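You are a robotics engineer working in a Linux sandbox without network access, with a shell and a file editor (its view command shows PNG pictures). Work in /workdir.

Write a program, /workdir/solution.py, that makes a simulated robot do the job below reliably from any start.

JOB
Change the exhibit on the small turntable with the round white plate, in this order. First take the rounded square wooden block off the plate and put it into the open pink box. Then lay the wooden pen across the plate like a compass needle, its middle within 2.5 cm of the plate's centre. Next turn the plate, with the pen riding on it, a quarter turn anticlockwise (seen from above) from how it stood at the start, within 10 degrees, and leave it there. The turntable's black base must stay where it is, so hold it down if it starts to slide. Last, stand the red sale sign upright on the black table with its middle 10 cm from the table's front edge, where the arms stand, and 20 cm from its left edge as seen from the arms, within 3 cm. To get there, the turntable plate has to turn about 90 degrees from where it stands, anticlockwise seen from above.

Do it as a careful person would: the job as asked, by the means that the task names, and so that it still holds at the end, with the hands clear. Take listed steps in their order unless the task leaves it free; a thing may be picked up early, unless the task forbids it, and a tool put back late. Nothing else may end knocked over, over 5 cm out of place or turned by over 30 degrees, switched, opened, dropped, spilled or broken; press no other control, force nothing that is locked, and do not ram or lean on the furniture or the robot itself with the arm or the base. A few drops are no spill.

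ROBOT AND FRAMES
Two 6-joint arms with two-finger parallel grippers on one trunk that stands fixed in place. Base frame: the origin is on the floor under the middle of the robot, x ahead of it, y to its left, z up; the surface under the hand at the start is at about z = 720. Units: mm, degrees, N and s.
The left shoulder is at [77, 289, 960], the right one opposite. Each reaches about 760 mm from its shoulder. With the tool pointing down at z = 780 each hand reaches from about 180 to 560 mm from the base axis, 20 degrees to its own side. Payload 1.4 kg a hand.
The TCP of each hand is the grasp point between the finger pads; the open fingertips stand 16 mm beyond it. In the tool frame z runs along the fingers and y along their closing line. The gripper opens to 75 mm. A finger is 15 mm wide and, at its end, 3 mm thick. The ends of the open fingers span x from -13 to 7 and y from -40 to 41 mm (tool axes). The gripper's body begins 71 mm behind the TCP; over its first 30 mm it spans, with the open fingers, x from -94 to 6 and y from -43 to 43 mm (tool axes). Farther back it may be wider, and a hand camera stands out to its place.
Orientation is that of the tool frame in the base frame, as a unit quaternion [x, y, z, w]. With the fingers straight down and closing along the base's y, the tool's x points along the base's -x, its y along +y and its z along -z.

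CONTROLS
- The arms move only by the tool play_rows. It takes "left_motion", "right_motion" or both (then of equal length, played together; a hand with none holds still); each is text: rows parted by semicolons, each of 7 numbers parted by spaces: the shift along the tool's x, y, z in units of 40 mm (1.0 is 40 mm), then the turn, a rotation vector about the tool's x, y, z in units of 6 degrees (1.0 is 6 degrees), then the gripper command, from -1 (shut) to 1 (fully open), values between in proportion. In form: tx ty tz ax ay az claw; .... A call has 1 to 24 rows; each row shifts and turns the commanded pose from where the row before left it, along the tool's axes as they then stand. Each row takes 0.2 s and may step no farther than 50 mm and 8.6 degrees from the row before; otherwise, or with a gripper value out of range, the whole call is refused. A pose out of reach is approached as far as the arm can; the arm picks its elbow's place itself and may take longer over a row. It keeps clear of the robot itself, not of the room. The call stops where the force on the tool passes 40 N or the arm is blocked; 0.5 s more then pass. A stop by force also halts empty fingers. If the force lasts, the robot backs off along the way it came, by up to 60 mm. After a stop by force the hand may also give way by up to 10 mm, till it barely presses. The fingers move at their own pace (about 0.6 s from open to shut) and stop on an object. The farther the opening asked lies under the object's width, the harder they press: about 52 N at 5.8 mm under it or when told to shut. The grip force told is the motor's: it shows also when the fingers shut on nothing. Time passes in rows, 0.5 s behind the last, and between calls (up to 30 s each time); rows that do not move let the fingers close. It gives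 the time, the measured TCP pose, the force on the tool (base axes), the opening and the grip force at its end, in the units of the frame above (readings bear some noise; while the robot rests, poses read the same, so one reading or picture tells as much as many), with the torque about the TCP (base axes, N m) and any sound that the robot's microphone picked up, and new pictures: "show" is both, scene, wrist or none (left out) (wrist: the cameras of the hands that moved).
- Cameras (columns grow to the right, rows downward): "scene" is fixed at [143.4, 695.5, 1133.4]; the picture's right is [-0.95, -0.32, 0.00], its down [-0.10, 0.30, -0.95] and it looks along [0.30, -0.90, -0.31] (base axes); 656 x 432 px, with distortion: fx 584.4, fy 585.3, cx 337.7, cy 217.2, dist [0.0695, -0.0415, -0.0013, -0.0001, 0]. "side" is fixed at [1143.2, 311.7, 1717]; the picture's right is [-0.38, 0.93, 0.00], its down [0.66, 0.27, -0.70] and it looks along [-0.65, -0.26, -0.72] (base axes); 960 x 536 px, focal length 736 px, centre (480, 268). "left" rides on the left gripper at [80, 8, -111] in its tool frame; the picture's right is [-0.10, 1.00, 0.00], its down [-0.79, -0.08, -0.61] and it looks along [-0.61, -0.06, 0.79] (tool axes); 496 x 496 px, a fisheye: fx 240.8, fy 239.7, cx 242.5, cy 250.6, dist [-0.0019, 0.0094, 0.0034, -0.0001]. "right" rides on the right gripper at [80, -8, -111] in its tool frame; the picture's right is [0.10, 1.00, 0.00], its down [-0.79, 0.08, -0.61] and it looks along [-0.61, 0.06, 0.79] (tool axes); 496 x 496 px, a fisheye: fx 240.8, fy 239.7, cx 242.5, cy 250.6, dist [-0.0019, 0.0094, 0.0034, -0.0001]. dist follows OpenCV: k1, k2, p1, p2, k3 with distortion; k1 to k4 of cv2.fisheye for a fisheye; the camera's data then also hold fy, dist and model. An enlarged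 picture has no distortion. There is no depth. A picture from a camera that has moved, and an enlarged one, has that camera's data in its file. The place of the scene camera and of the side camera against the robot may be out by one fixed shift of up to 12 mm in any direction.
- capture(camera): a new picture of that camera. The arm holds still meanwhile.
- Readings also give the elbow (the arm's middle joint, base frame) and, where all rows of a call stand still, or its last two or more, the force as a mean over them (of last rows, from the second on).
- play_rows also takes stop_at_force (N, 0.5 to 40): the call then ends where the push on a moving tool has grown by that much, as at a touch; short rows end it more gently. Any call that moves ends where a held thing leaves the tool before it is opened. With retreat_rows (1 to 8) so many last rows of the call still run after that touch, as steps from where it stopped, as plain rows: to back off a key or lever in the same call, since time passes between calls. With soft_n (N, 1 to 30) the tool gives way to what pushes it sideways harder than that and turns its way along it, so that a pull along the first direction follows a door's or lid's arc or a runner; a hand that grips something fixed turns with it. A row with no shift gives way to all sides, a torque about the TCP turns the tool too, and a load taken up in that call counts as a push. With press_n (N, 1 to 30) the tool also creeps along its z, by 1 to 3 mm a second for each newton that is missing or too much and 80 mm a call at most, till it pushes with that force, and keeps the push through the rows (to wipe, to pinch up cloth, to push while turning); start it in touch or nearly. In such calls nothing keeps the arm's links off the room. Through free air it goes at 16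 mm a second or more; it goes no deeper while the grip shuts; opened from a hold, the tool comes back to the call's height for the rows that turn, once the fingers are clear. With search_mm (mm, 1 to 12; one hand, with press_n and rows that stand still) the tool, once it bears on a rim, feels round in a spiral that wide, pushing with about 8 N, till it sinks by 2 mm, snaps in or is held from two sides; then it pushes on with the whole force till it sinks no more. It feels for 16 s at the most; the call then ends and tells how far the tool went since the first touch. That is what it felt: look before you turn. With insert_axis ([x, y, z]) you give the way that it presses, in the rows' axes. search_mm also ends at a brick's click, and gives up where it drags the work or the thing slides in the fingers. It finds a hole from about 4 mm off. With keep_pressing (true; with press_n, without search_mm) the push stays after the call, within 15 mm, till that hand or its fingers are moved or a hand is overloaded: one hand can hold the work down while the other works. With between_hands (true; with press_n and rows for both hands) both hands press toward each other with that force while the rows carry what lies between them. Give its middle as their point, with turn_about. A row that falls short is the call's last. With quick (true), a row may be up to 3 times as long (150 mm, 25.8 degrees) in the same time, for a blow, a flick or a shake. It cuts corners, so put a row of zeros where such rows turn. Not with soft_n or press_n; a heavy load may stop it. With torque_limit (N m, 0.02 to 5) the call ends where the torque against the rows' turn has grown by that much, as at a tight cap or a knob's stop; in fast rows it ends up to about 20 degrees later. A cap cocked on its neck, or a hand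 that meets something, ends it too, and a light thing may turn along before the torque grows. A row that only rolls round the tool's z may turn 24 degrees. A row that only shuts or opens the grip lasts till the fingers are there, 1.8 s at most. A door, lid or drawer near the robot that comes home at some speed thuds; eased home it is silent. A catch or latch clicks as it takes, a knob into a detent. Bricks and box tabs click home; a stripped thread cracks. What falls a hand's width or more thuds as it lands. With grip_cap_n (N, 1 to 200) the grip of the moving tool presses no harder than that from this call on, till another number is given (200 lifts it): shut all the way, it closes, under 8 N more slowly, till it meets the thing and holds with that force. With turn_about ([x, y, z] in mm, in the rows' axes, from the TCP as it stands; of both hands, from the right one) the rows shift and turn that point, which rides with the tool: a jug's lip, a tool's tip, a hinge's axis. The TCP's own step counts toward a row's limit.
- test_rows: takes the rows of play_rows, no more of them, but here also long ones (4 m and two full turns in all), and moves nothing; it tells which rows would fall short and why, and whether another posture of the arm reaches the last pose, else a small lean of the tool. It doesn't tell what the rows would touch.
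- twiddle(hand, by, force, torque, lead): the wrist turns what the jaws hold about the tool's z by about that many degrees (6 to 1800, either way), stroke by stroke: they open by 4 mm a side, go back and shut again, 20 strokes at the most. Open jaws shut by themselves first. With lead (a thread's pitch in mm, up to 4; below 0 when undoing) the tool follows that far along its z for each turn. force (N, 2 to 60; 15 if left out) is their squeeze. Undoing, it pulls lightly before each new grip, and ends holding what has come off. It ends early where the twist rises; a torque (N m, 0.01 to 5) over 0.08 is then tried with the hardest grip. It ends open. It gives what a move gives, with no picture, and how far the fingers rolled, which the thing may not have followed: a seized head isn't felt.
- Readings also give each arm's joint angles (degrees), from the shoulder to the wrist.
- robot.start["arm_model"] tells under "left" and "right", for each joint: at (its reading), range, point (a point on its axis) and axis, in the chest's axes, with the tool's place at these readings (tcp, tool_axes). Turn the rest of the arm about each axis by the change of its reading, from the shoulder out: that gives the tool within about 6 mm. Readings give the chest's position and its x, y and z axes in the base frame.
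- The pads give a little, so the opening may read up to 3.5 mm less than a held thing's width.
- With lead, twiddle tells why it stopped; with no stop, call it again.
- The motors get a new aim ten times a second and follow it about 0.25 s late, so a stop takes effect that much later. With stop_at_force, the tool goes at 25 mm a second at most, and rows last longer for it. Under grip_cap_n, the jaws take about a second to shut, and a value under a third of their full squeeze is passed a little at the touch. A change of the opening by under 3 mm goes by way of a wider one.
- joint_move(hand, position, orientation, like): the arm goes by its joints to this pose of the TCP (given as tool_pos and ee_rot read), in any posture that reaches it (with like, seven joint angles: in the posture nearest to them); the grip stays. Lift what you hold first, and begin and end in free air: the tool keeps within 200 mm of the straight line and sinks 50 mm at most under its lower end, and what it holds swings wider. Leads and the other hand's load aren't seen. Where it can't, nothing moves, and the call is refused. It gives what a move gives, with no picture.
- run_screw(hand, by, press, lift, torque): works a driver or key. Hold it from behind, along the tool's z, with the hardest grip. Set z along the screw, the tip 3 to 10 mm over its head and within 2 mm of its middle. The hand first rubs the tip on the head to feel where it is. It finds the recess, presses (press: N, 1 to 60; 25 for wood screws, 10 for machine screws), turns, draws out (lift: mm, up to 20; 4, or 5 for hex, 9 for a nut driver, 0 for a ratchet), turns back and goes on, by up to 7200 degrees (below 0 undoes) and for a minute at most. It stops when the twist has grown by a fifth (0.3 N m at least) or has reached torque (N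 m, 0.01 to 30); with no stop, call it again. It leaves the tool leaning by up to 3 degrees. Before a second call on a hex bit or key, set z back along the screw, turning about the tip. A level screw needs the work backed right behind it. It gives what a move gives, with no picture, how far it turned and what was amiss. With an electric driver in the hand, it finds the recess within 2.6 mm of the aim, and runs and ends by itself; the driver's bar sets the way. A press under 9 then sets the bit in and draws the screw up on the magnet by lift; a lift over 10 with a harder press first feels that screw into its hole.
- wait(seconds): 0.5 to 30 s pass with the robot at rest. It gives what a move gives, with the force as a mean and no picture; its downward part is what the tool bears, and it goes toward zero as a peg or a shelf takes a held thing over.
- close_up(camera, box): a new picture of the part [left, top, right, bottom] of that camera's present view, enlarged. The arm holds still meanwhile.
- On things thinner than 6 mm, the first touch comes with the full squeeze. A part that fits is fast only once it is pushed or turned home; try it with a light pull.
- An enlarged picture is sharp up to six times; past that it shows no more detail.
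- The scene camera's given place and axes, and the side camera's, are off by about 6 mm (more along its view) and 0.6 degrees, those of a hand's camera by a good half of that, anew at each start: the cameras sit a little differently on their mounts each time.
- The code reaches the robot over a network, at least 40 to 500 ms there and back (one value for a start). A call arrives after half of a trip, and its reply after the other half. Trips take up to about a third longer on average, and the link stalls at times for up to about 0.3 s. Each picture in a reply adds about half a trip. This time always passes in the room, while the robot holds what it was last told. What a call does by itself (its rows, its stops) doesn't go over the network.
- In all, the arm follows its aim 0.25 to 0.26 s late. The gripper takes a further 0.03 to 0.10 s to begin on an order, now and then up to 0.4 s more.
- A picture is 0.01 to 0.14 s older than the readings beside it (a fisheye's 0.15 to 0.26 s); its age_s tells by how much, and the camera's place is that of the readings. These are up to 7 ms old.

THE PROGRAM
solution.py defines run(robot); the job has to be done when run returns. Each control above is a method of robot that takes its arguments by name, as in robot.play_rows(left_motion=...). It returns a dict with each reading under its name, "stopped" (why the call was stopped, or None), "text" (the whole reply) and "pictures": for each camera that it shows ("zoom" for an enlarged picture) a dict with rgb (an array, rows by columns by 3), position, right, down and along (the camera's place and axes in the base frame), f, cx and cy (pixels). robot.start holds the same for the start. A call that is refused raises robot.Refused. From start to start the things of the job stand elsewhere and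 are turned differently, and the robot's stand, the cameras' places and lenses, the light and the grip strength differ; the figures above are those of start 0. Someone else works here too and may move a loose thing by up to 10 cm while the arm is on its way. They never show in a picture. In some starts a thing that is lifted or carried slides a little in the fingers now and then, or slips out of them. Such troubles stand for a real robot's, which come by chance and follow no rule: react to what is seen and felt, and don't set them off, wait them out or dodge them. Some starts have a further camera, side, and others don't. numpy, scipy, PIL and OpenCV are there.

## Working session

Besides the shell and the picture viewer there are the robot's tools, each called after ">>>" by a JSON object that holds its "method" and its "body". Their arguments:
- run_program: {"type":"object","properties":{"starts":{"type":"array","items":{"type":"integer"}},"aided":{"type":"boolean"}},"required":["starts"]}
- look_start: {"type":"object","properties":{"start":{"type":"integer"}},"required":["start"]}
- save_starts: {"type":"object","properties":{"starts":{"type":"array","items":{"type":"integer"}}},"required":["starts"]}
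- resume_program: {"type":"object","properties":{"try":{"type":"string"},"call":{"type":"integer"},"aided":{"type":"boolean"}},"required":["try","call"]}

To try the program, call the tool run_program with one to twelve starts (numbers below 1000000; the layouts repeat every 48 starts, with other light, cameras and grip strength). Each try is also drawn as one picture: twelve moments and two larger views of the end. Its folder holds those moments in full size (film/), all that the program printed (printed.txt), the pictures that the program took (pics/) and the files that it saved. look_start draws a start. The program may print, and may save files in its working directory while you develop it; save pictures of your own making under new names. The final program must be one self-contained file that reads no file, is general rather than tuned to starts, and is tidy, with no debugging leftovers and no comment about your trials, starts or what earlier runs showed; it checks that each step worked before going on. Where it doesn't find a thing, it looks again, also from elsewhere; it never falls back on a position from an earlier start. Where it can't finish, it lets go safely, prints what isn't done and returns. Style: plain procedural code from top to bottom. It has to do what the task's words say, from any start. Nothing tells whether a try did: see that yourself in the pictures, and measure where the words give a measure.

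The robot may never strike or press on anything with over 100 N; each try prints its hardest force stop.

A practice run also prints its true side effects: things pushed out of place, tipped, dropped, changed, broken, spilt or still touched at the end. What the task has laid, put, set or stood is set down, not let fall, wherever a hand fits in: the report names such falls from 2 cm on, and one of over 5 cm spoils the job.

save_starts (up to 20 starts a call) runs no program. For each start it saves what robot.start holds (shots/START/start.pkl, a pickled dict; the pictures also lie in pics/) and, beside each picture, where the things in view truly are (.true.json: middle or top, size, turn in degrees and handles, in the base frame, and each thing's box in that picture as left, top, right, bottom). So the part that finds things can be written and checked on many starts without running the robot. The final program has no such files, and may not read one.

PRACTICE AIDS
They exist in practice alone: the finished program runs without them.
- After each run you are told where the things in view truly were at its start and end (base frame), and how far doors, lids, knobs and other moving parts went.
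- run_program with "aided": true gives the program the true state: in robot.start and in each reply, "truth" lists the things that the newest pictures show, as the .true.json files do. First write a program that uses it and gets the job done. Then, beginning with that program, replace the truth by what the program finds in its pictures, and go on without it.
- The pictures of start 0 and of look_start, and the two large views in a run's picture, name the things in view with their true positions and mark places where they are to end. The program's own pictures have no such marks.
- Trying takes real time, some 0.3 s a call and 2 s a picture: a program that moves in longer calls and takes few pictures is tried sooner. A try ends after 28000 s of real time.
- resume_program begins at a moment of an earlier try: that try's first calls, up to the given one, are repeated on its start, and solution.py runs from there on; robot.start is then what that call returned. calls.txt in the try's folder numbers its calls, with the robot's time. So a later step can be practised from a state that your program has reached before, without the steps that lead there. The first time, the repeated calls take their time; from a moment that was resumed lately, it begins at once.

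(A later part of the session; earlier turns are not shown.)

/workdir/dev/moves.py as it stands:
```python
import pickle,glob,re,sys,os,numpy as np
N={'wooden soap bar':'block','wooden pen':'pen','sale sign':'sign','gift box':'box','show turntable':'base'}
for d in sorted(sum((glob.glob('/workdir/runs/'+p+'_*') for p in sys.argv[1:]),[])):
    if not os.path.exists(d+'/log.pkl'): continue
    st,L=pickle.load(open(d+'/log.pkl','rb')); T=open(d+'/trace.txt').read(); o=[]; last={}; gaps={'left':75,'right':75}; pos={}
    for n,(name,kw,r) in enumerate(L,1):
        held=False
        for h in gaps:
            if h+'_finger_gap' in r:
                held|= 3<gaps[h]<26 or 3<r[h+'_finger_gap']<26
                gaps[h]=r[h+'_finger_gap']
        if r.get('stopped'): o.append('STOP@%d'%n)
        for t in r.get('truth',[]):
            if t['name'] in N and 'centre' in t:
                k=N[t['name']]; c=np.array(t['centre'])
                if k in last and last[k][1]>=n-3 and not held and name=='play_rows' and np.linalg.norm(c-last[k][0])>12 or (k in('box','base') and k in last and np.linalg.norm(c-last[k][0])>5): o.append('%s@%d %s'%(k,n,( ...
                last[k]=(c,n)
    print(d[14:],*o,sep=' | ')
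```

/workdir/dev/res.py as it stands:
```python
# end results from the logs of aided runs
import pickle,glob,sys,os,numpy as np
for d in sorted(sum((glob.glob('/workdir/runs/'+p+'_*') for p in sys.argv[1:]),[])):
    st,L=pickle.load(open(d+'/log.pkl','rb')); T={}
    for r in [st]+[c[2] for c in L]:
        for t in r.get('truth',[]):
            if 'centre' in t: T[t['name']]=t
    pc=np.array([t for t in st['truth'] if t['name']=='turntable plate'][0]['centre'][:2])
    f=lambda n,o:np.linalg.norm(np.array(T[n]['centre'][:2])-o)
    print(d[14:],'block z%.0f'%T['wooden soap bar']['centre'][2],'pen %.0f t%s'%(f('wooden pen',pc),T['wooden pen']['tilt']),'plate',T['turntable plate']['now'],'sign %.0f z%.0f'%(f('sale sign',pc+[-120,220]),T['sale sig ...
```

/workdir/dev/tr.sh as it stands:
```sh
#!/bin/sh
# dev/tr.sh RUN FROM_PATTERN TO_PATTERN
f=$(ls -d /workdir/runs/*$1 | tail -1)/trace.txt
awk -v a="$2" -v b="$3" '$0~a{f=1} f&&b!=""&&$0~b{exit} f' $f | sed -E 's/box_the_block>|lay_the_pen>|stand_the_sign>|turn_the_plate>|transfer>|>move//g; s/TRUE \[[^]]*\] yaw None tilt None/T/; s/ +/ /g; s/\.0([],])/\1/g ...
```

>>> {"method": "run_program", "body": {"starts": [78,79,80,81,82,83,84,85,86,87,88,89], "aided": true}}

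```text
start 78: the program ran to its end; ended at 182 s after 132 calls; force stops 0; side effects: none; picture: runs/019_start78/film.png
truly, at the start (base frame, mm): wooden soap bar middle [430.0, -110.0, 782.0], turned -90.0 degrees; gift box top [371.0, -366.0, 724.0], turned -60.0 degrees; wooden pen middle [371.0, 40.0, 741.0], turned 0.0 degrees; show turntable top top [430.0, -100.0, 762.0], turned -90.0 degrees; turntable plate middle [430.0, -100.0, 758.0], turned to 0.0 degrees (shut 0.0, open 360.0); sale sign middle [585.0, -17.0, 805.0], turned -90.0 degrees; display table front strip top [355.0, -350.0, 720.0], turned -90.0 degrees; show turntable middle [411.0, -100.0, 736.0], turned -90.0 degrees; gift box middle [371.0, -366.0, 746.0], turned -60.0 degrees; near case latch middle [683.0, -374.0, 888.0], turned to 176.0 degrees (shut 0.0, open 176.0); turntable key middle [318.0, -100.0, 745.0], slid to -0.0 (shut 0.0, open 3.0); wooden screwdriver middle [726.0, -495.0, 925.0], turned 180.0 degrees; large wooden spanner middle [737.0, -568.0, 931.0], turned 1.0 degrees
truly, at the end (base frame, mm): wooden soap bar middle [370.0, -366.0, 743.0], turned 170.0 degrees; gift box top [371.0, -366.0, 724.0], turned -60.0 degrees; wooden pen middle [430.0, -101.0, 783.0], turned 36.0 degrees; show turntable top top [430.0, -100.0, 762.0], turned 1.0 degrees; turntable plate middle [430.0, -100.0, 758.0], turned to 91.0 degrees (shut 0.0, open 360.0); sale sign middle [319.0, 136.0, 805.0], turned -90.0 degrees; display table front strip top [355.0, -350.0, 720.0], turned -90.0 degrees; show turntable middle [411.0, -100.0, 736.0], turned -90.0 degrees; gift box middle [371.0, -366.0, 746.0], turned -60.0 degrees; turntable key middle [318.0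, -100.0, 745.0], slid to -0.0 (shut 0.0, open 3.0); near case latch middle [683.0, -374.0, 888.0], turned to 176.0 degrees (shut 0.0, open 176.0)
truly, parts that move: turntable plate turns from 0 (shut) to 360 (open) degrees: 0 at the start, -3.9 to 91.3 on the way, 91 at the end; near case latch turns from 0 (shut) to 176 (open) degrees: 176 at the start, 176 to 176 on the way, 176 at the end; turntable key slides from 0 (shut) to 3 (open) mm: -0 at the start, -0 to -0 on the way, -0 at the end; near stay arm turns from -4 (shut) to 175 (open) degrees: -0 at the start, -0 to -0 on the way, -0 at the end
done
calls 132 pictures 32 cpu 17

start 79: the program ran to its end; ended at 194 s after 133 calls; force stops 0; side effects: none; picture: runs/019_start79/film.png
truly, at the start (base frame, mm): wooden soap bar middle [430.0, -60.0, 782.0], turned -90.0 degrees; gift box top [327.0, -398.0, 724.0], turned -111.0 degrees; wooden pen middle [463.0, 119.0, 741.0], turned 0.0 degrees; show turntable top top [430.0, -50.0, 762.0], turned -90.0 degrees; turntable plate middle [430.0, -50.0, 758.0], turned to 0.0 degrees (shut 0.0, open 360.0); sale sign middle [718.0, -37.0, 805.0], turned -90.0 degrees; display table front strip top [355.0, -300.0, 720.0], turned -90.0 degrees; show turntable middle [411.0, -50.0, 736.0], turned -90.0 degrees; turntable key middle [318.0, -50.0, 745.0], slid to -0.0 (shut 0.0, open 3.0); gift box middle [327.0, -398.0, 746.0], turned -111.0 degrees; near case latch middle [683.0, -324.0, 888.0], turned to 176.0 degrees (shut 0.0, open 176.0)
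truly, at the end (base frame, mm): wooden soap bar middle [326.0, -401.0, 743.0], turned -150.0 degrees; gift box top [329.0, -399.0, 724.0], turned -112.0 degrees; wooden pen middle [429.0, -49.0, 783.0], turned 41.0 degrees; show turntable top top [430.0, -50.0, 762.0], turned 1.0 degrees; turntable plate middle [430.0, -50.0, 758.0], turned to 91.2 degrees (shut 0.0, open 360.0); sale sign middle [322.0, 154.0, 805.0], turned -85.0 degrees; display table front strip top [355.0, -300.0, 720.0], turned -90.0 degrees; show turntable middle [411.0, -50.0, 736.0], turned -90.0 degrees; gift box middle [329.0, -399.0, 746.0], turned -112.0 degrees; turntable key middle [318.0, -50.0, 745.0], slid to -0.0 (shut 0.0, open 3.0); near case latch middle [683.0, -324.0, 888.0], turned to 176.0 degrees (shut 0.0, open 176.0); near stay arm middle [538.0, -694.0, 982.0], turned to -0.0 degrees (shut -4.0, open 175.0)
truly, parts that move: turntable plate turns from 0 (shut) to 360 (open) degrees: 0 at the start, -4.8 to 91.2 on the way, 91.2 at the end; turntable key slides from 0 (shut) to 3 (open) mm: -0 at the start, -0 to -0 on the way, -0 at the end; near case latch turns from 0 (shut) to 176 (open) degrees: 176 at the start, 176 to 176 on the way, 176 at the end; near stay arm turns from -4 (shut) to 175 (open) degrees: -0 at the start, -0 to -0 on the way, -0 at the end; far case latch turns from 0 (shut) to 176 (open) degrees: 176 at the start, 176 to 176 on the way, 176 at the end
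done
calls 133 pictures 33 cpu 19

start 80: the program ran to its end; ended at 197 s after 114 calls; force stops 0; side effects: none; picture: runs/019_start80/film.png
truly, at the start (base frame, mm): wooden soap bar middle [430.0, -10.0, 782.0], turned -90.0 degrees; gift box top [394.0, -272.0, 724.0], turned -80.0 degrees; wooden pen middle [446.0, 240.0, 741.0], turned 0.0 degrees; show turntable top top [430.0, 0.0, 762.0], turned -90.0 degrees; turntable plate middle [430.0, 0.0, 758.0], turned to 0.0 degrees (shut 0.0, open 360.0); sale sign middle [646.0, 147.0, 805.0], turned -90.0 degrees; display table front strip top [355.0, -250.0, 720.0], turned -90.0 degrees; show turntable middle [411.0, 0.0, 736.0], turned -90.0 degrees; turntable key middle [318.0, 0.0, 745.0], slid to -0.0 (shut 0.0, open 3.0); gift box middle [394.0, -272.0, 746.0], turned -80.0 degrees; near stay arm middle [538.0, -644.0, 982.0], turned to -0.0 degrees (shut -4.0, open 175.0); wooden perfume bottle middle [656.0, -604.0, 928.0], turned 92.0 degrees; near stay link middle [541.0, -766.0, 1077.0], turned to -0.0 degrees (shut 0.0, open 178.0); perfume bottle cap middle [656.0, -641.0, 916.0], turned 90.0 degrees; near case latch middle [683.0, -274.0, 888.0], turned to 176.0 degrees (shut 0.0, open 176.0)
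truly, at the end (base frame, mm): wooden soap bar middle [395.0, -275.0, 743.0], turned -178.0 degrees; gift box top [394.0, -272.0, 724.0], turned -80.0 degrees; wooden pen middle [428.0, 1.0, 783.0], turned 40.0 degrees; show turntable top top [430.0, 0.0, 762.0], turned -3.0 degrees; turntable plate middle [430.0, 0.0, 758.0], turned to 87.1 degrees (shut 0.0, open 360.0); sale sign middle [319.0, 224.0, 805.0], turned -89.0 degrees; display table front strip top [355.0, -250.0, 720.0], turned -90.0 degrees; show turntable middle [411.0, 0.0, 736.0], turned -90.0 degrees; gift box middle [394.0, -272.0, 746.0], turned -80.0 degrees; near case latch middle [683.0, -274.0, 888.0], turned to 176.0 degrees (shut 0.0, open 176.0); turntable key middle [318.0, 0.0, 745.0], slid to -0.0 (shut 0.0, open 3.0); near stay arm middle [538.0, -644.0, 982.0], turned to -0.0 degrees (shut -4.0, open 175.0); wooden perfume bottle middle [656.0, -604.0, 928.0], turned 92.0 degrees; large wooden spanner middle [737.0, -468.0, 931.0], turned 1.0 degrees
truly, parts that move: turntable plate turns from 0 (shut) to 360 (open) degrees: 0 at the start, -2.6 to 87.1 on the way, 87.1 at the end; turntable key slides from 0 (shut) to 3 (open) mm: -0 at the start, -0 to -0 on the way, -0 at the end; near stay arm turns from -4 (shut) to 175 (open) degrees: -0 at the start, -0 to -0 on the way, -0 at the end; near stay link turns from 0 (shut) to 178 (open) degrees: -0 at the start, -0 to -0 on the way, -0 at the end; near case latch turns from 0 (shut) to 176 (open) degrees: 176 at the start, 176 to 176 on the way, 176 at the end
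done
calls 114 pictures 30 cpu 15

start 81: the program ran to its end; ended at 178 s after 123 calls; force stops 0; side effects: none; picture: runs/019_start81/film.png
truly, at the start (base frame, mm): wooden soap bar middle [430.0, -60.0, 782.0], turned -90.0 degrees; gift box top [393.0, -312.0, 724.0], turned 43.0 degrees; wooden pen middle [313.0, 208.0, 741.0], turned 0.0 degrees; show turntable top top [430.0, -50.0, 762.0], turned -90.0 degrees; turntable plate middle [430.0, -50.0, 758.0], turned to 0.0 degrees (shut 0.0, open 360.0); sale sign middle [595.0, 18.0, 805.0], turned -90.0 degrees; display table front strip top [355.0, -300.0, 720.0], turned -90.0 degrees; show turntable middle [411.0, -50.0, 736.0], turned -90.0 degrees; turntable key middle [318.0, -50.0, 745.0], slid to -0.0 (shut 0.0, open 3.0); gift box middle [393.0, -312.0, 746.0], turned 43.0 degrees; near case latch middle [683.0, -324.0, 888.0], turned to 176.0 degrees (shut 0.0, open 176.0)
truly, at the end (base frame, mm): wooden soap bar middle [391.0, -312.0, 743.0], turned 177.0 degrees; gift box top [393.0, -312.0, 724.0], turned 43.0 degrees; wooden pen middle [431.0, -48.0, 783.0], turned -66.0 degrees; show turntable top top [430.0, -50.0, 762.0], turned 1.0 degrees; turntable plate middle [430.0, -50.0, 758.0], turned to 90.9 degrees (shut 0.0, open 360.0); sale sign middle [317.0, 182.0, 805.0], turned -88.0 degrees; display table front strip top [355.0, -300.0, 720.0], turned -90.0 degrees; show turntable middle [411.0, -50.0, 736.0], turned -90.0 degrees; gift box middle [393.0, -312.0, 746.0], turned 43.0 degrees; turntable key middle [318.0, -50.0, 745.0], slid to -0.0 (shut 0.0, open 3.0); near case latch middle [683.0, -324.0, 888.0], turned to 176.0 degrees (shut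 0.0, open 176.0); near stay arm middle [538.0, -694.0, 982.0], turned to -0.0 degrees (shut -4.0, open 175.0)
truly, parts that move: turntable plate turns from 0 (shut) to 360 (open) degrees: 0 at the start, -7 to 90.9 on the way, 90.9 at the end; turntable key slides from 0 (shut) to 3 (open) mm: -0 at the start, -0 to -0 on the way, -0 at the end; near case latch turns from 0 (shut) to 176 (open) degrees: 176 at the start, 176 to 176 on the way, 176 at the end; near stay arm turns from -4 (shut) to 175 (open) degrees: -0 at the start, -0 to -0 on the way, -0 at the end
done
calls 123 pictures 31 cpu 16

start 82: the program ran to its end; ended at 468 s after 253 calls; force stops 0; side effects: none; picture: runs/019_start82/film.png
truly, at the start (base frame, mm): wooden soap bar middle [480.0, -110.0, 782.0], turned -90.0 degrees; gift box top [425.0, -416.0, 724.0], turned -5.0 degrees; wooden pen middle [420.0, 29.0, 741.0], turned 0.0 degrees; show turntable top top [480.0, -100.0, 762.0], turned -90.0 degrees; turntable plate middle [480.0, -100.0, 758.0], turned to 0.0 degrees (shut 0.0, open 360.0); sale sign middle [661.0, 101.0, 805.0], turned -90.0 degrees; display table front strip top [405.0, -350.0, 720.0], turned -90.0 degrees; show turntable middle [461.0, -100.0, 736.0], turned -90.0 degrees; turntable key middle [368.0, -100.0, 745.0], slid to -0.0 (shut 0.0, open 3.0); gift box middle [425.0, -416.0, 746.0], turned -5.0 degrees; near case latch middle [733.0, -374.0, 888.0], turned to 176.0 degrees (shut 0.0, open 176.0)
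truly, at the end (base frame, mm): wooden soap bar middle [422.0, -417.0, 743.0], turned 170.0 degrees; gift box top [425.0, -416.0, 724.0], turned -5.0 degrees; wooden pen middle [478.0, -104.0, 783.0], turned 45.0 degrees; show turntable top top [480.0, -100.0, 762.0], turned -3.0 degrees; turntable plate middle [480.0, -100.0, 758.0], turned to 87.0 degrees (shut 0.0, open 360.0); sale sign middle [350.0, 114.0, 805.0], turned -90.0 degrees; display table front strip top [405.0, -350.0, 720.0], turned -90.0 degrees; show turntable middle [461.0, -100.0, 736.0], turned -90.0 degrees; gift box middle [425.0, -416.0, 746.0], turned -5.0 degrees; turntable key middle [368.0, -100.0, 745.0], slid to -0.0 (shut 0.0, open 3.0)
truly, parts that move: turntable plate turns from 0 (shut) to 360 (open) degrees: 0 at the start, -1.9 to 87 on the way, 87 at the end; turntable key slides from 0 (shut) to 3 (open) mm: -0 at the start, -0 to -0 on the way, -0 at the end; near case latch turns from 0 (shut) to 176 (open) degrees: 176 at the start, 176 to 176 on the way, 176 at the end; near stay arm turns from -4 (shut) to 175 (open) degrees: -0 at the start, -0 to -0 on the way, -0 at the end
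setback: the sign isn't at its place
setback: the sign isn't at its place
setback: the sign isn't at its place
setback: the sign isn't at its place
done
calls 253 pictures 55 cpu 40

start 83: the program ran to its end; ended at 232 s after 155 calls; force stops 0; side effects: none; picture: runs/019_start83/film.png
truly, at the start (base frame, mm): wooden soap bar middle [430.0, -60.0, 782.0], turned -90.0 degrees; gift box top [386.0, -402.0, 724.0], turned 98.0 degrees; wooden pen middle [320.0, 173.0, 741.0], turned 0.0 degrees; show turntable top top [430.0, -50.0, 762.0], turned -90.0 degrees; turntable plate middle [430.0, -50.0, 758.0], turned to 0.0 degrees (shut 0.0, open 360.0); sale sign middle [674.0, -43.0, 805.0], turned -90.0 degrees; display table front strip top [355.0, -300.0, 720.0], turned -90.0 degrees; show turntable middle [411.0, -50.0, 736.0], turned -90.0 degrees; turntable key middle [318.0, -50.0, 745.0], slid to -0.0 (shut 0.0, open 3.0); gift box middle [386.0, -402.0, 746.0], turned 98.0 degrees; near case latch middle [683.0, -324.0, 888.0], turned to 176.0 degrees (shut 0.0, open 176.0)
truly, at the end (base frame, mm): wooden soap bar middle [384.0, -402.0, 743.0], turned 170.0 degrees; gift box top [386.0, -402.0, 724.0], turned 98.0 degrees; wooden pen middle [432.0, -48.0, 783.0], turned -69.0 degrees; show turntable top top [430.0, -50.0, 762.0], turned -2.0 degrees; turntable plate middle [430.0, -50.0, 758.0], turned to 87.6 degrees (shut 0.0, open 360.0); sale sign middle [315.0, 168.0, 805.0], turned -90.0 degrees; display table front strip top [355.0, -300.0, 720.0], turned -90.0 degrees; show turntable middle [411.0, -50.0, 736.0], turned -90.0 degrees; gift box middle [386.0, -402.0, 746.0], turned 98.0 degrees; turntable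 key middle [318.0, -50.0, 745.0], slid to -0.0 (shut 0.0, open 3.0); near case latch middle [683.0, -324.0, 888.0], turned to 176.0 degrees (shut 0.0, open 176.0); near stay arm middle [538.0, -694.0, 982.0], turned to -0.0 degrees (shut -4.0, open 175.0)
truly, parts that move: turntable plate turns from 0 (shut) to 360 (open) degrees: 0 at the start, -5.8 to 87.6 on the way, 87.6 at the end; turntable key slides from 0 (shut) to 3 (open) mm: -0 at the start, -0 to -0 on the way, -0 at the end; near case latch turns from 0 (shut) to 176 (open) degrees: 176 at the start, 176 to 176 on the way, 176 at the end; near stay arm turns from -4 (shut) to 175 (open) degrees: -0 at the start, -0 to -0 on the way, -0 at the end
setback: the sign isn't at its place
done
calls 155 pictures 36 cpu 21

start 84: the program ran to its end; ended at 225 s after 157 calls; force stops 0; side effects: none; picture: runs/019_start84/film.png
truly, at the start (base frame, mm): wooden soap bar middle [430.0, -110.0, 782.0], turned -90.0 degrees; gift box top [397.0, -451.0, 724.0], turned 112.0 degrees; wooden pen middle [376.0, 36.0, 741.0], turned 0.0 degrees; show turntable top top [430.0, -100.0, 762.0], turned -90.0 degrees; turntable plate middle [430.0, -100.0, 758.0], turned to 0.0 degrees (shut 0.0, open 360.0); sale sign middle [654.0, 21.0, 805.0], turned -90.0 degrees; display table front strip top [355.0, -350.0, 720.0], turned -90.0 degrees; show turntable middle [411.0, -100.0, 736.0], turned -90.0 degrees; turntable key middle [318.0, -100.0, 745.0], slid to -0.0 (shut 0.0, open 3.0); gift box middle [397.0, -451.0, 746.0], turned 112.0 degrees; near case latch middle [683.0, -374.0, 888.0], turned to 176.0 degrees (shut 0.0, open 176.0)
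truly, at the end (base frame, mm): wooden soap bar middle [394.0, -452.0, 743.0], turned 169.0 degrees; gift box top [397.0, -451.0, 724.0], turned 112.0 degrees; wooden pen middle [427.0, -101.0, 783.0], turned 47.0 degrees; show turntable top top [430.0, -100.0, 762.0], turned -2.0 degrees; turntable plate middle [430.0, -100.0, 758.0], turned to 87.7 degrees (shut 0.0, open 360.0); sale sign middle [307.0, 130.0, 805.0], turned -90.0 degrees; display table front strip top [355.0, -350.0, 720.0], turned -90.0 degrees; show turntable middle [411.0, -100.0, 736.0], turned -90.0 degrees; gift box middle [397.0, -451.0, 746.0], turned 112.0 degrees; turntable key middle [318.0, -100.0, 745.0], slid to -0.0 (shut 0.0, open 3.0); near case latch middle [683.0, -374.0, 888.0], turned to 176.0 degrees (shut 0.0, open 176.0)
truly, parts that move: turntable plate turns from 0 (shut) to 360 (open) degrees: 0 at the start, -5.7 to 87.9 on the way, 87.7 at the end; turntable key slides from 0 (shut) to 3 (open) mm: -0 at the start, -0 to -0 on the way, -0 at the end; near case latch turns from 0 (shut) to 176 (open) degrees: 176 at the start, 176 to 176 on the way, 176 at the end; near stay arm turns from -4 (shut) to 175 (open) degrees: -0 at the start, -0 to -0 on the way, -0 at the end
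setback: the sign isn't at its place
done
calls 157 pictures 37 cpu 23

start 85: the program ran to its end; ended at 219 s after 142 calls; force stops 0; side effects: none; picture: runs/019_start85/film.png
truly, at the start (base frame, mm): wooden soap bar middle [480.0, -110.0, 782.0], turned -90.0 degrees; gift box top [425.0, -419.0, 724.0], turned 0.0 degrees; wooden pen middle [492.0, 141.0, 741.0], turned 0.0 degrees; show turntable top top [480.0, -100.0, 762.0], turned -90.0 degrees; turntable plate middle [480.0, -100.0, 758.0], turned to 0.0 degrees (shut 0.0, open 360.0); sale sign middle [627.0, 60.0, 805.0], turned -90.0 degrees; display table front strip top [405.0, -350.0, 720.0], turned -90.0 degrees; show turntable middle [461.0, -100.0, 736.0], turned -90.0 degrees; turntable key middle [368.0, -100.0, 745.0], slid to -0.0 (shut 0.0, open 3.0); gift box middle [425.0, -419.0, 746.0], turned 0.0 degrees
truly, at the end (base frame, mm): wooden soap bar middle [425.0, -421.0, 743.0], turned 170.0 degrees; gift box top [425.0, -419.0, 724.0], turned 0.0 degrees; wooden pen middle [485.0, -105.0, 771.0], turned 39.0 degrees; show turntable top top [480.0, -100.0, 762.0], turned -1.0 degrees; turntable plate middle [480.0, -100.0, 758.0], turned to 88.6 degrees (shut 0.0, open 360.0); sale sign middle [370.0, 128.0, 805.0], turned -90.0 degrees; display table front strip top [405.0, -350.0, 720.0], turned -90.0 degrees; show turntable middle [461.0, -100.0, 736.0], turned -90.0 degrees; gift box middle [425.0, -419.0, 746.0], turned 0.0 degrees; turntable key middle [368.0, -100.0, 745.0], slid to -0.0 (shut 0.0, open 3.0); near case latch middle [733.0, -374.0, 888.0], turned to 176.0 degrees (shut 0.0, open 176.0)
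truly, parts that move: turntable plate turns from 0 (shut) to 360 (open) degrees: 0 at the start, -4 to 89.2 on the way, 88.6 at the end; turntable key slides from 0 (shut) to 3 (open) mm: -0 at the start, -0 to -0 on the way, -0 at the end; near case latch turns from 0 (shut) to 176 (open) degrees: 176 at the start, 176 to 176 on the way, 176 at the end; near stay arm turns from -4 (shut) to 175 (open) degrees: -0 at the start, -0 to -0 on the way, -0 at the end
setback: the fingers missed the pen
no print match
no print match
done
calls 142 pictures 34 cpu 21

start 86: the program ran to its end; ended at 229 s after 154 calls; force stops 0; side effects: none; picture: runs/019_start86/film.png
truly, at the start (base frame, mm): wooden soap bar middle [430.0, -60.0, 782.0], turned -90.0 degrees; gift box top [304.0, -391.0, 724.0], turned 163.0 degrees; wooden pen middle [458.0, 76.0, 741.0], turned 0.0 degrees; show turntable top top [430.0, -50.0, 762.0], turned -90.0 degrees; turntable plate middle [430.0, -50.0, 758.0], turned to 0.0 degrees (shut 0.0, open 360.0); sale sign middle [559.0, 187.0, 805.0], turned -90.0 degrees; display table front strip top [355.0, -300.0, 720.0], turned -90.0 degrees; show turntable middle [411.0, -50.0, 736.0], turned -90.0 degrees; turntable key middle [318.0, -50.0, 745.0], slid to -0.0 (shut 0.0, open 3.0); gift box middle [304.0, -391.0, 746.0], turned 163.0 degrees; near case latch middle [683.0, -324.0, 888.0], turned to 176.0 degrees (shut 0.0, open 176.0)
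truly, at the end (base frame, mm): wooden soap bar middle [304.0, -387.0, 743.0], turned 112.0 degrees; gift box top [304.0, -391.0, 724.0], turned 163.0 degrees; wooden pen middle [428.0, -53.0, 783.0], turned 43.0 degrees; show turntable top top [430.0, -50.0, 762.0], turned 0.0 degrees; turntable plate middle [430.0, -50.0, 758.0], turned to 90.2 degrees (shut 0.0, open 360.0); sale sign middle [316.0, 166.0, 805.0], turned -90.0 degrees; display table front strip top [355.0, -300.0, 720.0], turned -90.0 degrees; show turntable middle [411.0, -50.0, 736.0], turned -90.0 degrees; gift box middle [304.0, -391.0, 746.0], turned 163.0 degrees; turntable key middle [318.0, -50.0, 745.0], slid to -0.0 (shut 0.0, open 3.0); near case latch middle [683.0, -324.0, 888.0], turned to 176.0 degrees (shut 0.0, open 176.0); near stay arm middle [538.0, -694.0, 982.0], turned to -0.0 degrees (shut -4.0, open 175.0)
truly, parts that move: turntable plate turns from 0 (shut) to 360 (open) degrees: 0 at the start, -5.3 to 90.2 on the way, 90.2 at the end; turntable key slides from 0 (shut) to 3 (open) mm: -0 at the start, -0 to -0 on the way, -0 at the end; near case latch turns from 0 (shut) to 176 (open) degrees: 176 at the start, 176 to 176 on the way, 176 at the end; near stay arm turns from -4 (shut) to 175 (open) degrees: -0 at the start, -0 to -0 on the way, -0 at the end
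setback: the right arm was stopped: stopped in row 10 (right hand): the held thing left the tool; the commanded pose is now the measured one
done
calls 154 pictures 38 cpu 22

start 87: the program ran to its end; ended at 179 s after 118 calls; force stops 0; side effects: none; picture: runs/019_start87/film.png
truly, at the start (base frame, mm): wooden soap bar middle [430.0, -10.0, 782.0], turned -90.0 degrees; gift box top [420.0, -356.0, 724.0], turned 72.0 degrees; wooden pen middle [329.0, 235.0, 741.0], turned 0.0 degrees; show turntable top top [430.0, 0.0, 762.0], turned -90.0 degrees; turntable plate middle [430.0, 0.0, 758.0], turned to 0.0 degrees (shut 0.0, open 360.0); sale sign middle [659.0, 113.0, 805.0], turned -90.0 degrees; display table front strip top [355.0, -250.0, 720.0], turned -90.0 degrees; show turntable middle [411.0, 0.0, 736.0], turned -90.0 degrees; turntable key middle [318.0, 0.0, 745.0], slid to -0.0 (shut 0.0, open 3.0); gift box middle [420.0, -356.0, 746.0], turned 72.0 degrees; near case latch middle [683.0, -274.0, 888.0], turned to 176.0 degrees (shut 0.0, open 176.0)
truly, at the end (base frame, mm): wooden soap bar middle [418.0, -358.0, 743.0], turned 175.0 degrees; gift box top [420.0, -356.0, 724.0], turned 72.0 degrees; wooden pen middle [431.0, 0.0, 783.0], turned 50.0 degrees; show turntable top top [430.0, 0.0, 762.0], turned 1.0 degrees; turntable plate middle [430.0, 0.0, 758.0], turned to 90.6 degrees (shut 0.0, open 360.0); sale sign middle [318.0, 214.0, 805.0], turned -81.0 degrees; display table front strip top [355.0, -250.0, 720.0], turned -90.0 degrees; show turntable middle [411.0, 0.0, 736.0], turned -90.0 degrees; gift box middle [420.0, -356.0, 746.0], turned 72.0 degrees; near case latch middle [683.0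, -274.0, 888.0], turned to 176.0 degrees (shut 0.0, open 176.0); turntable key middle [318.0, 0.0, 745.0], slid to -0.0 (shut 0.0, open 3.0); near stay arm middle [538.0, -644.0, 982.0], turned to -0.0 degrees (shut -4.0, open 175.0); wooden perfume bottle middle [656.0, -604.0, 928.0], turned 92.0 degrees; large wooden spanner middle [737.0, -468.0, 931.0], turned 1.0 degrees
truly, parts that move: turntable plate turns from 0 (shut) to 360 (open) degrees: 0 at the start, -7.1 to 90.6 on the way, 90.6 at the end; turntable key slides from 0 (shut) to 3 (open) mm: -0 at the start, -0 to -0 on the way, -0 at the end; near case latch turns from 0 (shut) to 176 (open) degrees: 176 at the start, 176 to 176 on the way, 176 at the end; near stay arm turns from -4 (shut) to 175 (open) degrees: -0 at the start, -0 to -0 on the way, -0 at the end
done
calls 118 pictures 30 cpu 14

start 88: the program ran to its end; ended at 236 s after 132 calls; force stops 0; side effects: none; picture: runs/019_start88/film.png
truly, at the start (base frame, mm): wooden soap bar middle [430.0, -110.0, 782.0], turned -90.0 degrees; gift box top [422.0, -367.0, 724.0], turned -70.0 degrees; wooden pen middle [465.0, 77.0, 741.0], turned 0.0 degrees; show turntable top top [430.0, -100.0, 762.0], turned -90.0 degrees; turntable plate middle [430.0, -100.0, 758.0], turned to 0.0 degrees (shut 0.0, open 360.0); sale sign middle [694.0, -14.0, 805.0], turned -90.0 degrees; display table front strip top [355.0, -350.0, 720.0], turned -90.0 degrees; show turntable middle [411.0, -100.0, 736.0], turned -90.0 degrees; turntable key middle [318.0, -100.0, 745.0], slid to -0.0 (shut 0.0, open 3.0); gift box middle [422.0, -367.0, 746.0], turned -70.0 degrees; near case latch middle [683.0, -374.0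, 888.0], turned to 176.0 degrees (shut 0.0, open 176.0)
truly, at the end (base frame, mm): wooden soap bar middle [420.0, -369.0, 743.0], turned 175.0 degrees; gift box top [422.0, -367.0, 724.0], turned -70.0 degrees; wooden pen middle [427.0, -102.0, 783.0], turned 42.0 degrees; show turntable top top [430.0, -100.0, 762.0], turned -1.0 degrees; turntable plate middle [430.0, -100.0, 758.0], turned to 88.9 degrees (shut 0.0, open 360.0); sale sign middle [309.0, 118.0, 805.0], turned -92.0 degrees; display table front strip top [355.0, -350.0, 720.0], turned -90.0 degrees; show turntable middle [411.0, -100.0, 736.0], turned -90.0 degrees; gift box middle [422.0, -367.0, 746.0], turned -70.0 degrees; turntable key middle [318.0, -100.0, 745.0], slid to -0.0 (shut 0.0, open 3.0); near case latch middle [683.0, -374.0, 888.0], turned to 176.0 degrees (shut 0.0, open 176.0)
truly, parts that move: turntable plate turns from 0 (shut) to 360 (open) degrees: 0 at the start, -2.2 to 89.6 on the way, 88.9 at the end; turntable key slides from 0 (shut) to 3 (open) mm: -0 at the start, -0 to -0 on the way, -0 at the end; near case latch turns from 0 (shut) to 176 (open) degrees: 176 at the start, 176 to 176 on the way, 176 at the end; near stay arm turns from -4 (shut) to 175 (open) degrees: -0 at the start, -0 to -0 on the way, -0 at the end
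done
calls 132 pictures 32 cpu 17

start 89: the program ran to its end; ended at 260 s after 162 calls; force stops 0; side effects: none; picture: runs/019_start89/film.png
truly, at the start (base frame, mm): wooden soap bar middle [480.0, -10.0, 782.0], turned -90.0 degrees; gift box top [402.0, -287.0, 724.0], turned 71.0 degrees; wooden pen middle [390.0, 202.0, 741.0], turned 0.0 degrees; show turntable top top [480.0, 0.0, 762.0], turned -90.0 degrees; turntable plate middle [480.0, 0.0, 758.0], turned to 0.0 degrees (shut 0.0, open 360.0); sale sign middle [751.0, 138.0, 805.0], turned -90.0 degrees; display table front strip top [405.0, -250.0, 720.0], turned -90.0 degrees; show turntable middle [461.0, 0.0, 736.0], turned -90.0 degrees; turntable key middle [368.0, 0.0, 745.0], slid to -0.0 (shut 0.0, open 3.0); gift box middle [402.0, -287.0, 746.0], turned 71.0 degrees
truly, at the end (base frame, mm): wooden soap bar middle [399.0, -287.0, 743.0], turned -179.0 degrees; gift box top [402.0, -287.0, 724.0], turned 71.0 degrees; wooden pen middle [477.0, 0.0, 783.0], turned 63.0 degrees; show turntable top top [480.0, 0.0, 762.0], turned -3.0 degrees; turntable plate middle [480.0, 0.0, 758.0], turned to 87.2 degrees (shut 0.0, open 360.0); sale sign middle [364.0, 217.0, 805.0], turned -90.0 degrees; display table front strip top [405.0, -250.0, 720.0], turned -90.0 degrees; show turntable middle [461.0, 0.0, 736.0], turned -90.0 degrees; gift box middle [402.0, -287.0, 746.0], turned 71.0 degrees; turntable key middle [368.0, 0.0, 745.0], slid to -0.0 (shut 0.0, open 3.0); near case latch middle [733.0, -274.0, 888.0], turned to 176.0 degrees (shut 0.0, open 176.0); near stay arm middle [588.0, -644.0, 982.0], turned to -0.0 degrees (shut -4.0, open 175.0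)
truly, parts that move: turntable plate turns from 0 (shut) to 360 (open) degrees: 0 at the start, -4.4 to 87.2 on the way, 87.2 at the end; turntable key slides from 0 (shut) to 3 (open) mm: -0 at the start, -0 to -0 on the way, -0 at the end; near case latch turns from 0 (shut) to 176 (open) degrees: 176 at the start, 176 to 176 on the way, 176 at the end; near stay arm turns from -4 (shut) to 175 (open) degrees: -0 at the start, -0 to -0 on the way, -0 at the end
setback: the sign isn't at its place
done
calls 162 pictures 40 cpu 21
```

```bash
cd /workdir && python dev/res.py 019; python dev/score.py 019; python dev/moves.py '019'; dev/tr.sh 019_start82 'stand_the_sign' 'check_the' | grep -v lower | cut -c1-300 | sed -E 's/plate q[0-9.]+ at \[([^]]*)\] T [-0-9.]+/P[\1]/; s/ F \[.*//'
```

```text
019_start78 block z743 pen 1 t0 plate 91.0 sign 18 z805
019_start79 block z743 pen 1 t0 plate 91.2 sign 20 z805
019_start80 block z743 pen 2 t0 plate 87.1 sign 10 z805
019_start81 block z743 pen 2 t0 plate 90.9 sign 14 z805
019_start82 block z743 pen 4 t0 plate 87.0 sign 12 z805
019_start83 block z743 pen 3 t0 plate 87.6 sign 5 z805
019_start84 block z743 pen 3 t0 plate 87.7 sign 10 z805
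019_start85 block z743 pen 7 t103 plate 88.6 sign 13 z805
019_start86 block z743 pen 4 t0 plate 90.2 sign 7 z805
019_start87 block z743 pen 1 t0 plate 90.6 sign 10 z805
019_start88 block z743 pen 4 t0 plate 88.9 sign 2 z805
019_start89 block z743 pen 3 t0 plate 87.2 sign 5 z805
019_start78 | b1 p0 s1 | no box@22 q0.00
019_start79 | b1 p0 s2 | no box@24 q0.02
019_start80 | b2 p2 s0 | no box@22 q0.00
019_start81 | b2 p0 s0 | no box@22 q0.00
019_start82 | b2 p0 s1 s0 s0 s0 s0 | no block@10 q0.63 | no box@23 q0.00
019_start83 | b2 p1 s1 s0 | no box@23 q0.00
019_start84 | b1 p0 s1 s0 | block@10 q0.66 off160 | no box@23 q0.01
019_start85 | b2 p0 s1 | no box@22 q0.00
019_start86 | b1 p0 s0 | no box@23 q0.64 | no box@38 q0.00 | no sign@111 q0.00 | no sign@113 q0.00
019_start87 | b2 p0 s1 | no box@21 q0.01
019_start88 | b2 p2 s1 | no box@21 q0.00
019_start89 | b1 p0 s2 s0 | no box@21 q0.00
019_start78
019_start79
019_start80
019_start81
019_start82
019_start83
019_start84
019_start85 | pen@40 [ 68  63 -13]
019_start86 | STOP@24
019_start87
019_start88
019_start89
99 L; P[471. -85.1 762. ]; sign q0.85 at [656.5 109.5 720. ] yaw 89 tilt 0 TRUE [661, 101, 805] yaw -90.0 tilt 0 ; level [-4.2 0.7 -2.5]
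101-101 l pick_up>advance 7 [521 22 911] y-41 p37 err [-0.3 -1. -1.1] 0.4 gap 74.9
102 L; P[468.3 -82.6 762. ]; sign q0.99 at [655. 110.8 720. ] yaw 88 tilt 0 TRUE [661, 101, 805] yaw -90.0 tilt 0 ; level [-2.3 1. -2.1]
103-104 l pick_up>advance 7 [598 132 933] y-38 p43 err [-0.1 -1.8 -0.4] 0.1 gap 74.9
105 L; P[464.9 -78.8 762. ]; sign q0.99 at [651.6 109.6 720. ] yaw 88 tilt 0 TRUE [661, 101, 805] yaw -90.0 tilt 0 ; level [ 0.9 1. -2.1]
106-107 l pick_up>advance 2 [616 162 939] y-37 p45 err [ 0.4 -0.6 -1.3] 0.4 gap 74.9
108 L; P[463.9 -78.9 762. ]; sign q0.99 at [649.7 109.1 720. ] yaw 88 tilt 0 TRUE [661, 101, 805] yaw -90.0 tilt 0 ; level [ 1.6 1.1 -1.8]
109-110 l pick_up 2 [629 151 908] y-37 p40 err [-2. 0.4 -5.7] 1.0 gap 74.9
111-111 l pick_up 1 [657 129 856] y-37 p40 err [ 2.7 -0.9 4. ] 0.8 gap 74.9
112-112 l pick_up 1 [645 113 856] y-37 p40 err [ 2.9 1.8 -0.3] 0.5 gap 6.6
114-115 l pick_up 1 [647 115 877] y-37 p40 err [1.6 0. 1.4] 0.3 gap 5.6
116 L; held q0.60/0.60 [668.9 96.1 743.5] yaw 143 tilt 0 change [-0. 0. -0. -0. 0. -0.] TRUE ([684, 84, 828], -35, 0); P[467.6 -80.1 762. ]; level [ 1.5 1.3 -2.4]
117-118 l carry>advance 7 [518 130 878] y-60 p41 err [-0.8 0.1 0.6] 0.2 gap 5.6
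119 L; held q0.43/0.59 [528.1 105.7 743.4] yaw 120 tilt 0 change [ 0. 0. 0. -0. 0. 0.] TRUE ([538, 88, 827], -59, 0); P[470.1 -79.2 762. ]; level [-0.5 1.8 -1.5]
120-121 l carry>advance 7 [386 146 877] y-84 p40 err [-0.1 1.8 -1.6] 0.5 gap 5.6
122 L; held q0.14/0.37 [385.2 122.1 740. ] yaw 96 tilt 0 change [-0. 0. 0. 0. 0. -0.] TRUE ([390, 103, 825], -83, 0); P[473.7 -81.8 762. ]; level [-1.7 2.5 -1.8]
123-124 l carry>advance 2 [349 151 877] y-91 p40 err [-0.6 0.7 -0.2] 0.3 gap 5.6
125 L; held q0.29/0.29 [344.7 124.8 741.8] yaw 89 tilt 0 change [ 0. 0. 0. -0. -0. -0.] TRUE ([346, 104, 828], -91, 1); P[477.2 -80.1 762. ]; level [-1.9 2.2 -1.3]
126-126 l set_down 1 [349 151 869] y-91 p40 err [ 0.3 -0.7 1.4] 0.6 gap 5.6
133-133 l set_down 1 [353 150 857] y-91 p41 err [ 1.1 -1.2 -1.9] 0.4 gap 74.6
134-134 l set_down 1 [354 155 933] y-91 p41 err [-1. -0.7 0.5] 0.5 gap 74.6
135-135 l travel 1 [375 154 985] y0 p3 err [-0.4 -0.4 0.6] 0.7 gap 74.6
137 L; P[460.8 -94.4 762. ]; table q0.99 at [248. 329. 720.] yaw -1 tilt 0; sign q0.97 at [337. 105.5 720. ] yaw 89 tilt 0 TRUE [349, 103, 805] yaw -90.0 tilt 0 ; level [-9.8 2.6 -2.7]
## setback: the sign isn't at its place
138-138 l clear_hands>park>travel 1 [320 310 980] y0 p15 err [ 1.7 1.6 -3.3] 0.4 gap 0.0
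139 L; P[456.5 -95.3 762. ]; sign q0.90 at [332.8 99. 720. ] yaw 90 tilt 0 TRUE [349, 103, 805] yaw -90.0 tilt 0 ; level [-5.5 2.6 -1.4]
141-142 l pick_up>advance 7 [275 191 967] y-58 p15 err [-0.9 0.7 -1.4] 0.6 gap 74.9
143 L; P[462.6 -82.1 762. ]; sign q0.93 at [341.3 112.2 720. ] yaw 89 tilt 0 TRUE [349, 103, 805] yaw -90.0 tilt 0 ; level [-3.9 2. -2.1]
144-145 l pick_up>advance 4 [257 136 958] y-91 p15 err [ 0.4 -1.2 0.3] 0.4 gap 74.9
146 L; P[472. -83.4 762. ]; sign q0.94 at [349.2 115.4 720. ] yaw 88 tilt 0 TRUE [349, 103, 805] yaw -90.0 tilt 0 ; level [-5.9 1.3 -2.6]
147-147 l pick_up 2 [350 132 919] y-92 p15 err [ 0.1 -0.4 1.9] 0.3 gap 74.9
148-148 l pick_up 1 [349 118 856] y-92 p15 err [-0.1 0.6 -1. ] 0.2 gap 74.9
149-149 l pick_up 1 [349 118 856] y-92 p15 err [-0.8 0.6 -0.6] 0.3 gap 5.9
151-152 l pick_up 1 [348 119 877] y-92 p15 err [ 1. -0.5 1.1] 0.6 gap 5.6
153 L; held q0.92/0.95 [351. 113.7 743.1] yaw 88 tilt 1 change [-0.6 0.5 0. 0. 0. -0.3] TRUE ([350, 103, 828], -91, 0); P[474.8 -83.7 762. ]; level [-7.3 1.7 -2.4]
154-155 l set_down 1 [345 132 869] y-90 p15 err [0.7 0.8 0.4] 0.2 gap 5.6
162-162 l set_down 1 [348 129 857] y-90 p15 err [-0.1 0.7 -4. ] 0.4 gap 74.6
163-163 l set_down 1 [348 133 933] y-91 p15 err [ 0.5 0.2 -0.1] 0.1 gap 74.6
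164-164 l travel 1 [376 158 985] y0 p3 err [-1.1 -0.3 1.7] 0.3 gap 74.6
166 L; P[463.8 -93. 762. ]; table q0.99 at [249.7 326.8 720. ] yaw -0 tilt 0; sign q0.97 at [334.1 118.1 720. ] yaw 90 tilt 0 TRUE [346, 115, 805] yaw -90.0 tilt 0 ; level [-11.1 2.4 -2.8]
## setback: the sign isn't at its place
167-167 l clear_hands>park>travel 1 [320 310 980] y0 p15 err [-0.1 1.2 0.6] 0.5 gap 0.0
168 L; P[455.9 -94. 762. ]; sign q0.88 at [328.6 111.3 720. ] yaw 90 tilt 0 TRUE [346, 115, 805] yaw -90.0 tilt 0 ; level [-7. 2.4 -1.1]
170-170 l pick_up>advance 7 [267 187 966] y-63 p14 err [-0.3 -0.9 0.7] 0.5 gap 74.9
171 L; P[460. -84.7 762. ]; sign q0.94 at [336.9 124.3 720. ] yaw 89 tilt 0 TRUE [346, 115, 805] yaw -90.0 tilt 0 ; level [-4.5 1.7 -2. ]
172-172 l pick_up>advance 3 [252 147 958] y-91 p15 err [-1.2 0.7 -0.8] 0.2 gap 74.9
173 L; P[471. -83.8 762. ]; sign q0.94 at [344.8 126.6 720. ] yaw 89 tilt 0 TRUE [346, 115, 805] yaw -90.0 tilt 0 ; level [-6.6 1.4 -2.7]
174-174 l pick_up 2 [345 143 919] y-91 p15 err [ 0.4 -1.5 1. ] 0.3 gap 74.9
175-175 l pick_up 1 [345 129 856] y-91 p15 err [ 0.2 2.5 -0.7] 0.3 gap 74.9
176-176 l pick_up 1 [345 129 856] y-91 p15 err [ 0.9 -1.9 -0.5] 0.1 gap 5.9
178-179 l pick_up 1 [346 127 877] y-90 p15 err [-0.6 0.6 0.2] 0.2 gap 5.6
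180 L; held q0.96/0.98 [345.5 127.5 742.2] yaw 89 tilt 0 change [-0.1 -1.7 0. -0. -0. -0.5] TRUE ([345, 115, 827], -90, 1); P[475.2 -82.5 762. ]; level [-7.9 1.8 -2.4]
181-182 l set_down 1 [348 127 869] y-90 p15 err [-0.4 0.3 -0.9] 0.2 gap 5.6
188-188 l set_down 1 [349 126 856] y-90 p15 err [ 0.6 -1.1 0.4] 0.5 gap 74.9
189-189 l set_down 1 [350 128 936] y-90 p16 err [ 0. -0.9 0.2] 0.2 gap 74.9
190-190 l travel 1 [379 156 985] y0 p3 err [0.6 0.8 1.1] 0.3 gap 74.9
192 L; P[463.7 -93.1 762. ]; table q0.99 at [249.6 326.9 720. ] yaw -0 tilt 0; sign q0.98 at [337.5 115.2 720. ] yaw 90 tilt 0 TRUE [349, 112, 805] yaw -90.0 tilt 0 ; level [-11.1 2.5 -2.8]
## setback: the sign isn't at its place
193-193 l clear_hands>park>travel 1 [320 310 980] y0 p15 err [ 2.9 -1.3 -2.5] 0.5 gap 0.0
194 L; P[456.4 -95. 762. ]; sign q0.91 at [332.6 107.7 720. ] yaw 90 tilt 0 TRUE [349, 112, 805] yaw -90.0 tilt 0 ; level [-6.5 2.4 -1.2]
196-197 l pick_up>advance 7 [270 183 966] y-63 p15 err [-1.1 -0. -1.4] 0.7 gap 74.9
198 L; P[461.4 -86. 762. ]; sign q0.95 at [341.3 120.9 720. ] yaw 90 tilt 0 TRUE [349, 112, 805] yaw -90.0 tilt 0 ; level [-3.8 1.7 -2.2]
199-199 l pick_up>advance 3 [256 143 958] y-90 p15 err [-0.6 -0.8 0.9] 0.2 gap 74.9
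200 L; P[471.7 -84. 762. ]; sign q0.94 at [348.8 123.6 720. ] yaw 89 tilt 0 TRUE [349, 112, 805] yaw -90.0 tilt 0 ; level [-5.8 1.4 -2.7]
201-202 l pick_up 2 [349 140 919] y-91 p15 err [-2.2 -1. -0.4] 0.4 gap 74.9
203-203 l pick_up 1 [349 126 856] y-91 p15 err [3.2 0.1 0.4] 0.3 gap 74.9
204-204 l pick_up 1 [349 126 856] y-91 p15 err [ 0.2 -1.4 -0.6] 0.2 gap 6.3
206-207 l pick_up 1 [349 125 877] y-91 p15 err [ 1.1 -0.3 -0.1] 0.3 gap 5.6
208 L; held q0.94/0.95 [350.4 123.8 741.9] yaw 89 tilt 0 change [ 0.4 -1.2 0. 0. 0. 0.1] TRUE ([350, 111, 827], -90, 0); P[475.7 -82.3 762. ]; level [-7.4 1.8 -2.4]
209-209 l set_down 1 [348 127 869] y-90 p15 err [-0.5 0.3 1.3] 0.2 gap 5.6
216-216 l set_down 1 [347 128 860] y-90 p15 err [ 3.8 -2.5 -4.9] 1.3 gap 74.6
217-217 l set_down 1 [350 128 934] y-90 p15 err [-0.8 0.6 -0.7] 0.4 gap 74.6
218-218 l travel 1 [379 156 985] y0 p3 err [-0.5 1.3 1.1] 0.5 gap 74.6
220 L; P[464. -92.9 762. ]; table q0.99 at [249.7 327.1 720. ] yaw -0 tilt 0; sign q0.97 at [335.2 116.8 720. ] yaw 90 tilt 0 TRUE [347, 113, 805] yaw -90.0 tilt 0 ; level [-11.4 2.4 -2.8]
## setback: the sign isn't at its place
221-221 l clear_hands>park>travel 1 [320 310 980] y0 p15 err [ 0.7 -0.6 -1.2] 0.3 gap 0.0
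222 L; P[456.9 -94.6 762. ]; sign q0.91 at [330.5 109.2 720. ] yaw 90 tilt 0 TRUE [347, 113, 805] yaw -90.0 tilt 0 ; level [-6.8 2.4 -1.2]
224-224 l pick_up>advance 7 [268 185 966] y-63 p15 err [-1.1 -0.4 0.5] 0.3 gap 74.6
225 L; P[460.8 -87. 762. ]; sign q0.94 at [338.7 122.1 720. ] yaw 90 tilt 0 TRUE [347, 113, 805] yaw -90.0 tilt 0 ; level [-4.1 1.6 -2.1]
226-226 l pick_up>advance 3 [254 145 958] y-90 p15 err [1.1 1. 0.4] 0.5 gap 74.6
227 L; P[472.3 -84. 762. ]; sign q0.95 at [346.6 124.7 720. ] yaw 89 tilt 0 TRUE [347, 113, 805] yaw -90.0 tilt 0 ; level [-6.1 1.4 -2.8]
228-228 l pick_up 2 [347 142 919] y-91 p15 err [-0.2 -0.5 0.3] 0.4 gap 74.6
229-229 l pick_up 1 [347 127 856] y-91 p15 err [-0.4 0.9 0.3] 0.3 gap 74.6
230-230 l pick_up 1 [347 127 856] y-91 p15 err [-0.8 -0.6 -1.3] 0.1 gap 5.9
232-233 l pick_up 1 [346 127 877] y-91 p15 err [ 0.3 -0.2 0.3] 0.2 gap 5.6
234 L; held q0.92/0.97 [346.9 125.1 742.3] yaw 89 tilt 0 change [ 0.2 -0.3 0. -0. -0. -0.3] TRUE ([346, 113, 827], -91, 0); P[474.6 -82.6 762. ]; level [-7.5 1.9 -2.3]
235-235 l set_down 1 [348 128 869] y-90 p15 err [-0.5 -0.9 0.3] 0.2 gap 5.6
242-242 l set_down 1 [349 128 856] y-90 p15 err [ 1.2 -1.6 -1.8] 0.2 gap 74.9
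243-243 l set_down 1 [350 129 934] y-90 p15 err [-1.2 1.4 -0.8] 0.3 gap 74.9
244-244 l travel 1 [379 157 985] y0 p3 err [ 0.9 -0.4 0.3] 0.5 gap 74.9
246 L; P[461.8 -92.9 762. ]; table q0.99 at [248.3 326.9 720. ] yaw -0 tilt 0; sign q0.96 at [337.8 116.7 720. ] yaw 90 tilt 0 TRUE [350, 114, 805] yaw -90.0 tilt 0 ; level [-11.9 2.5 -2.7]
```

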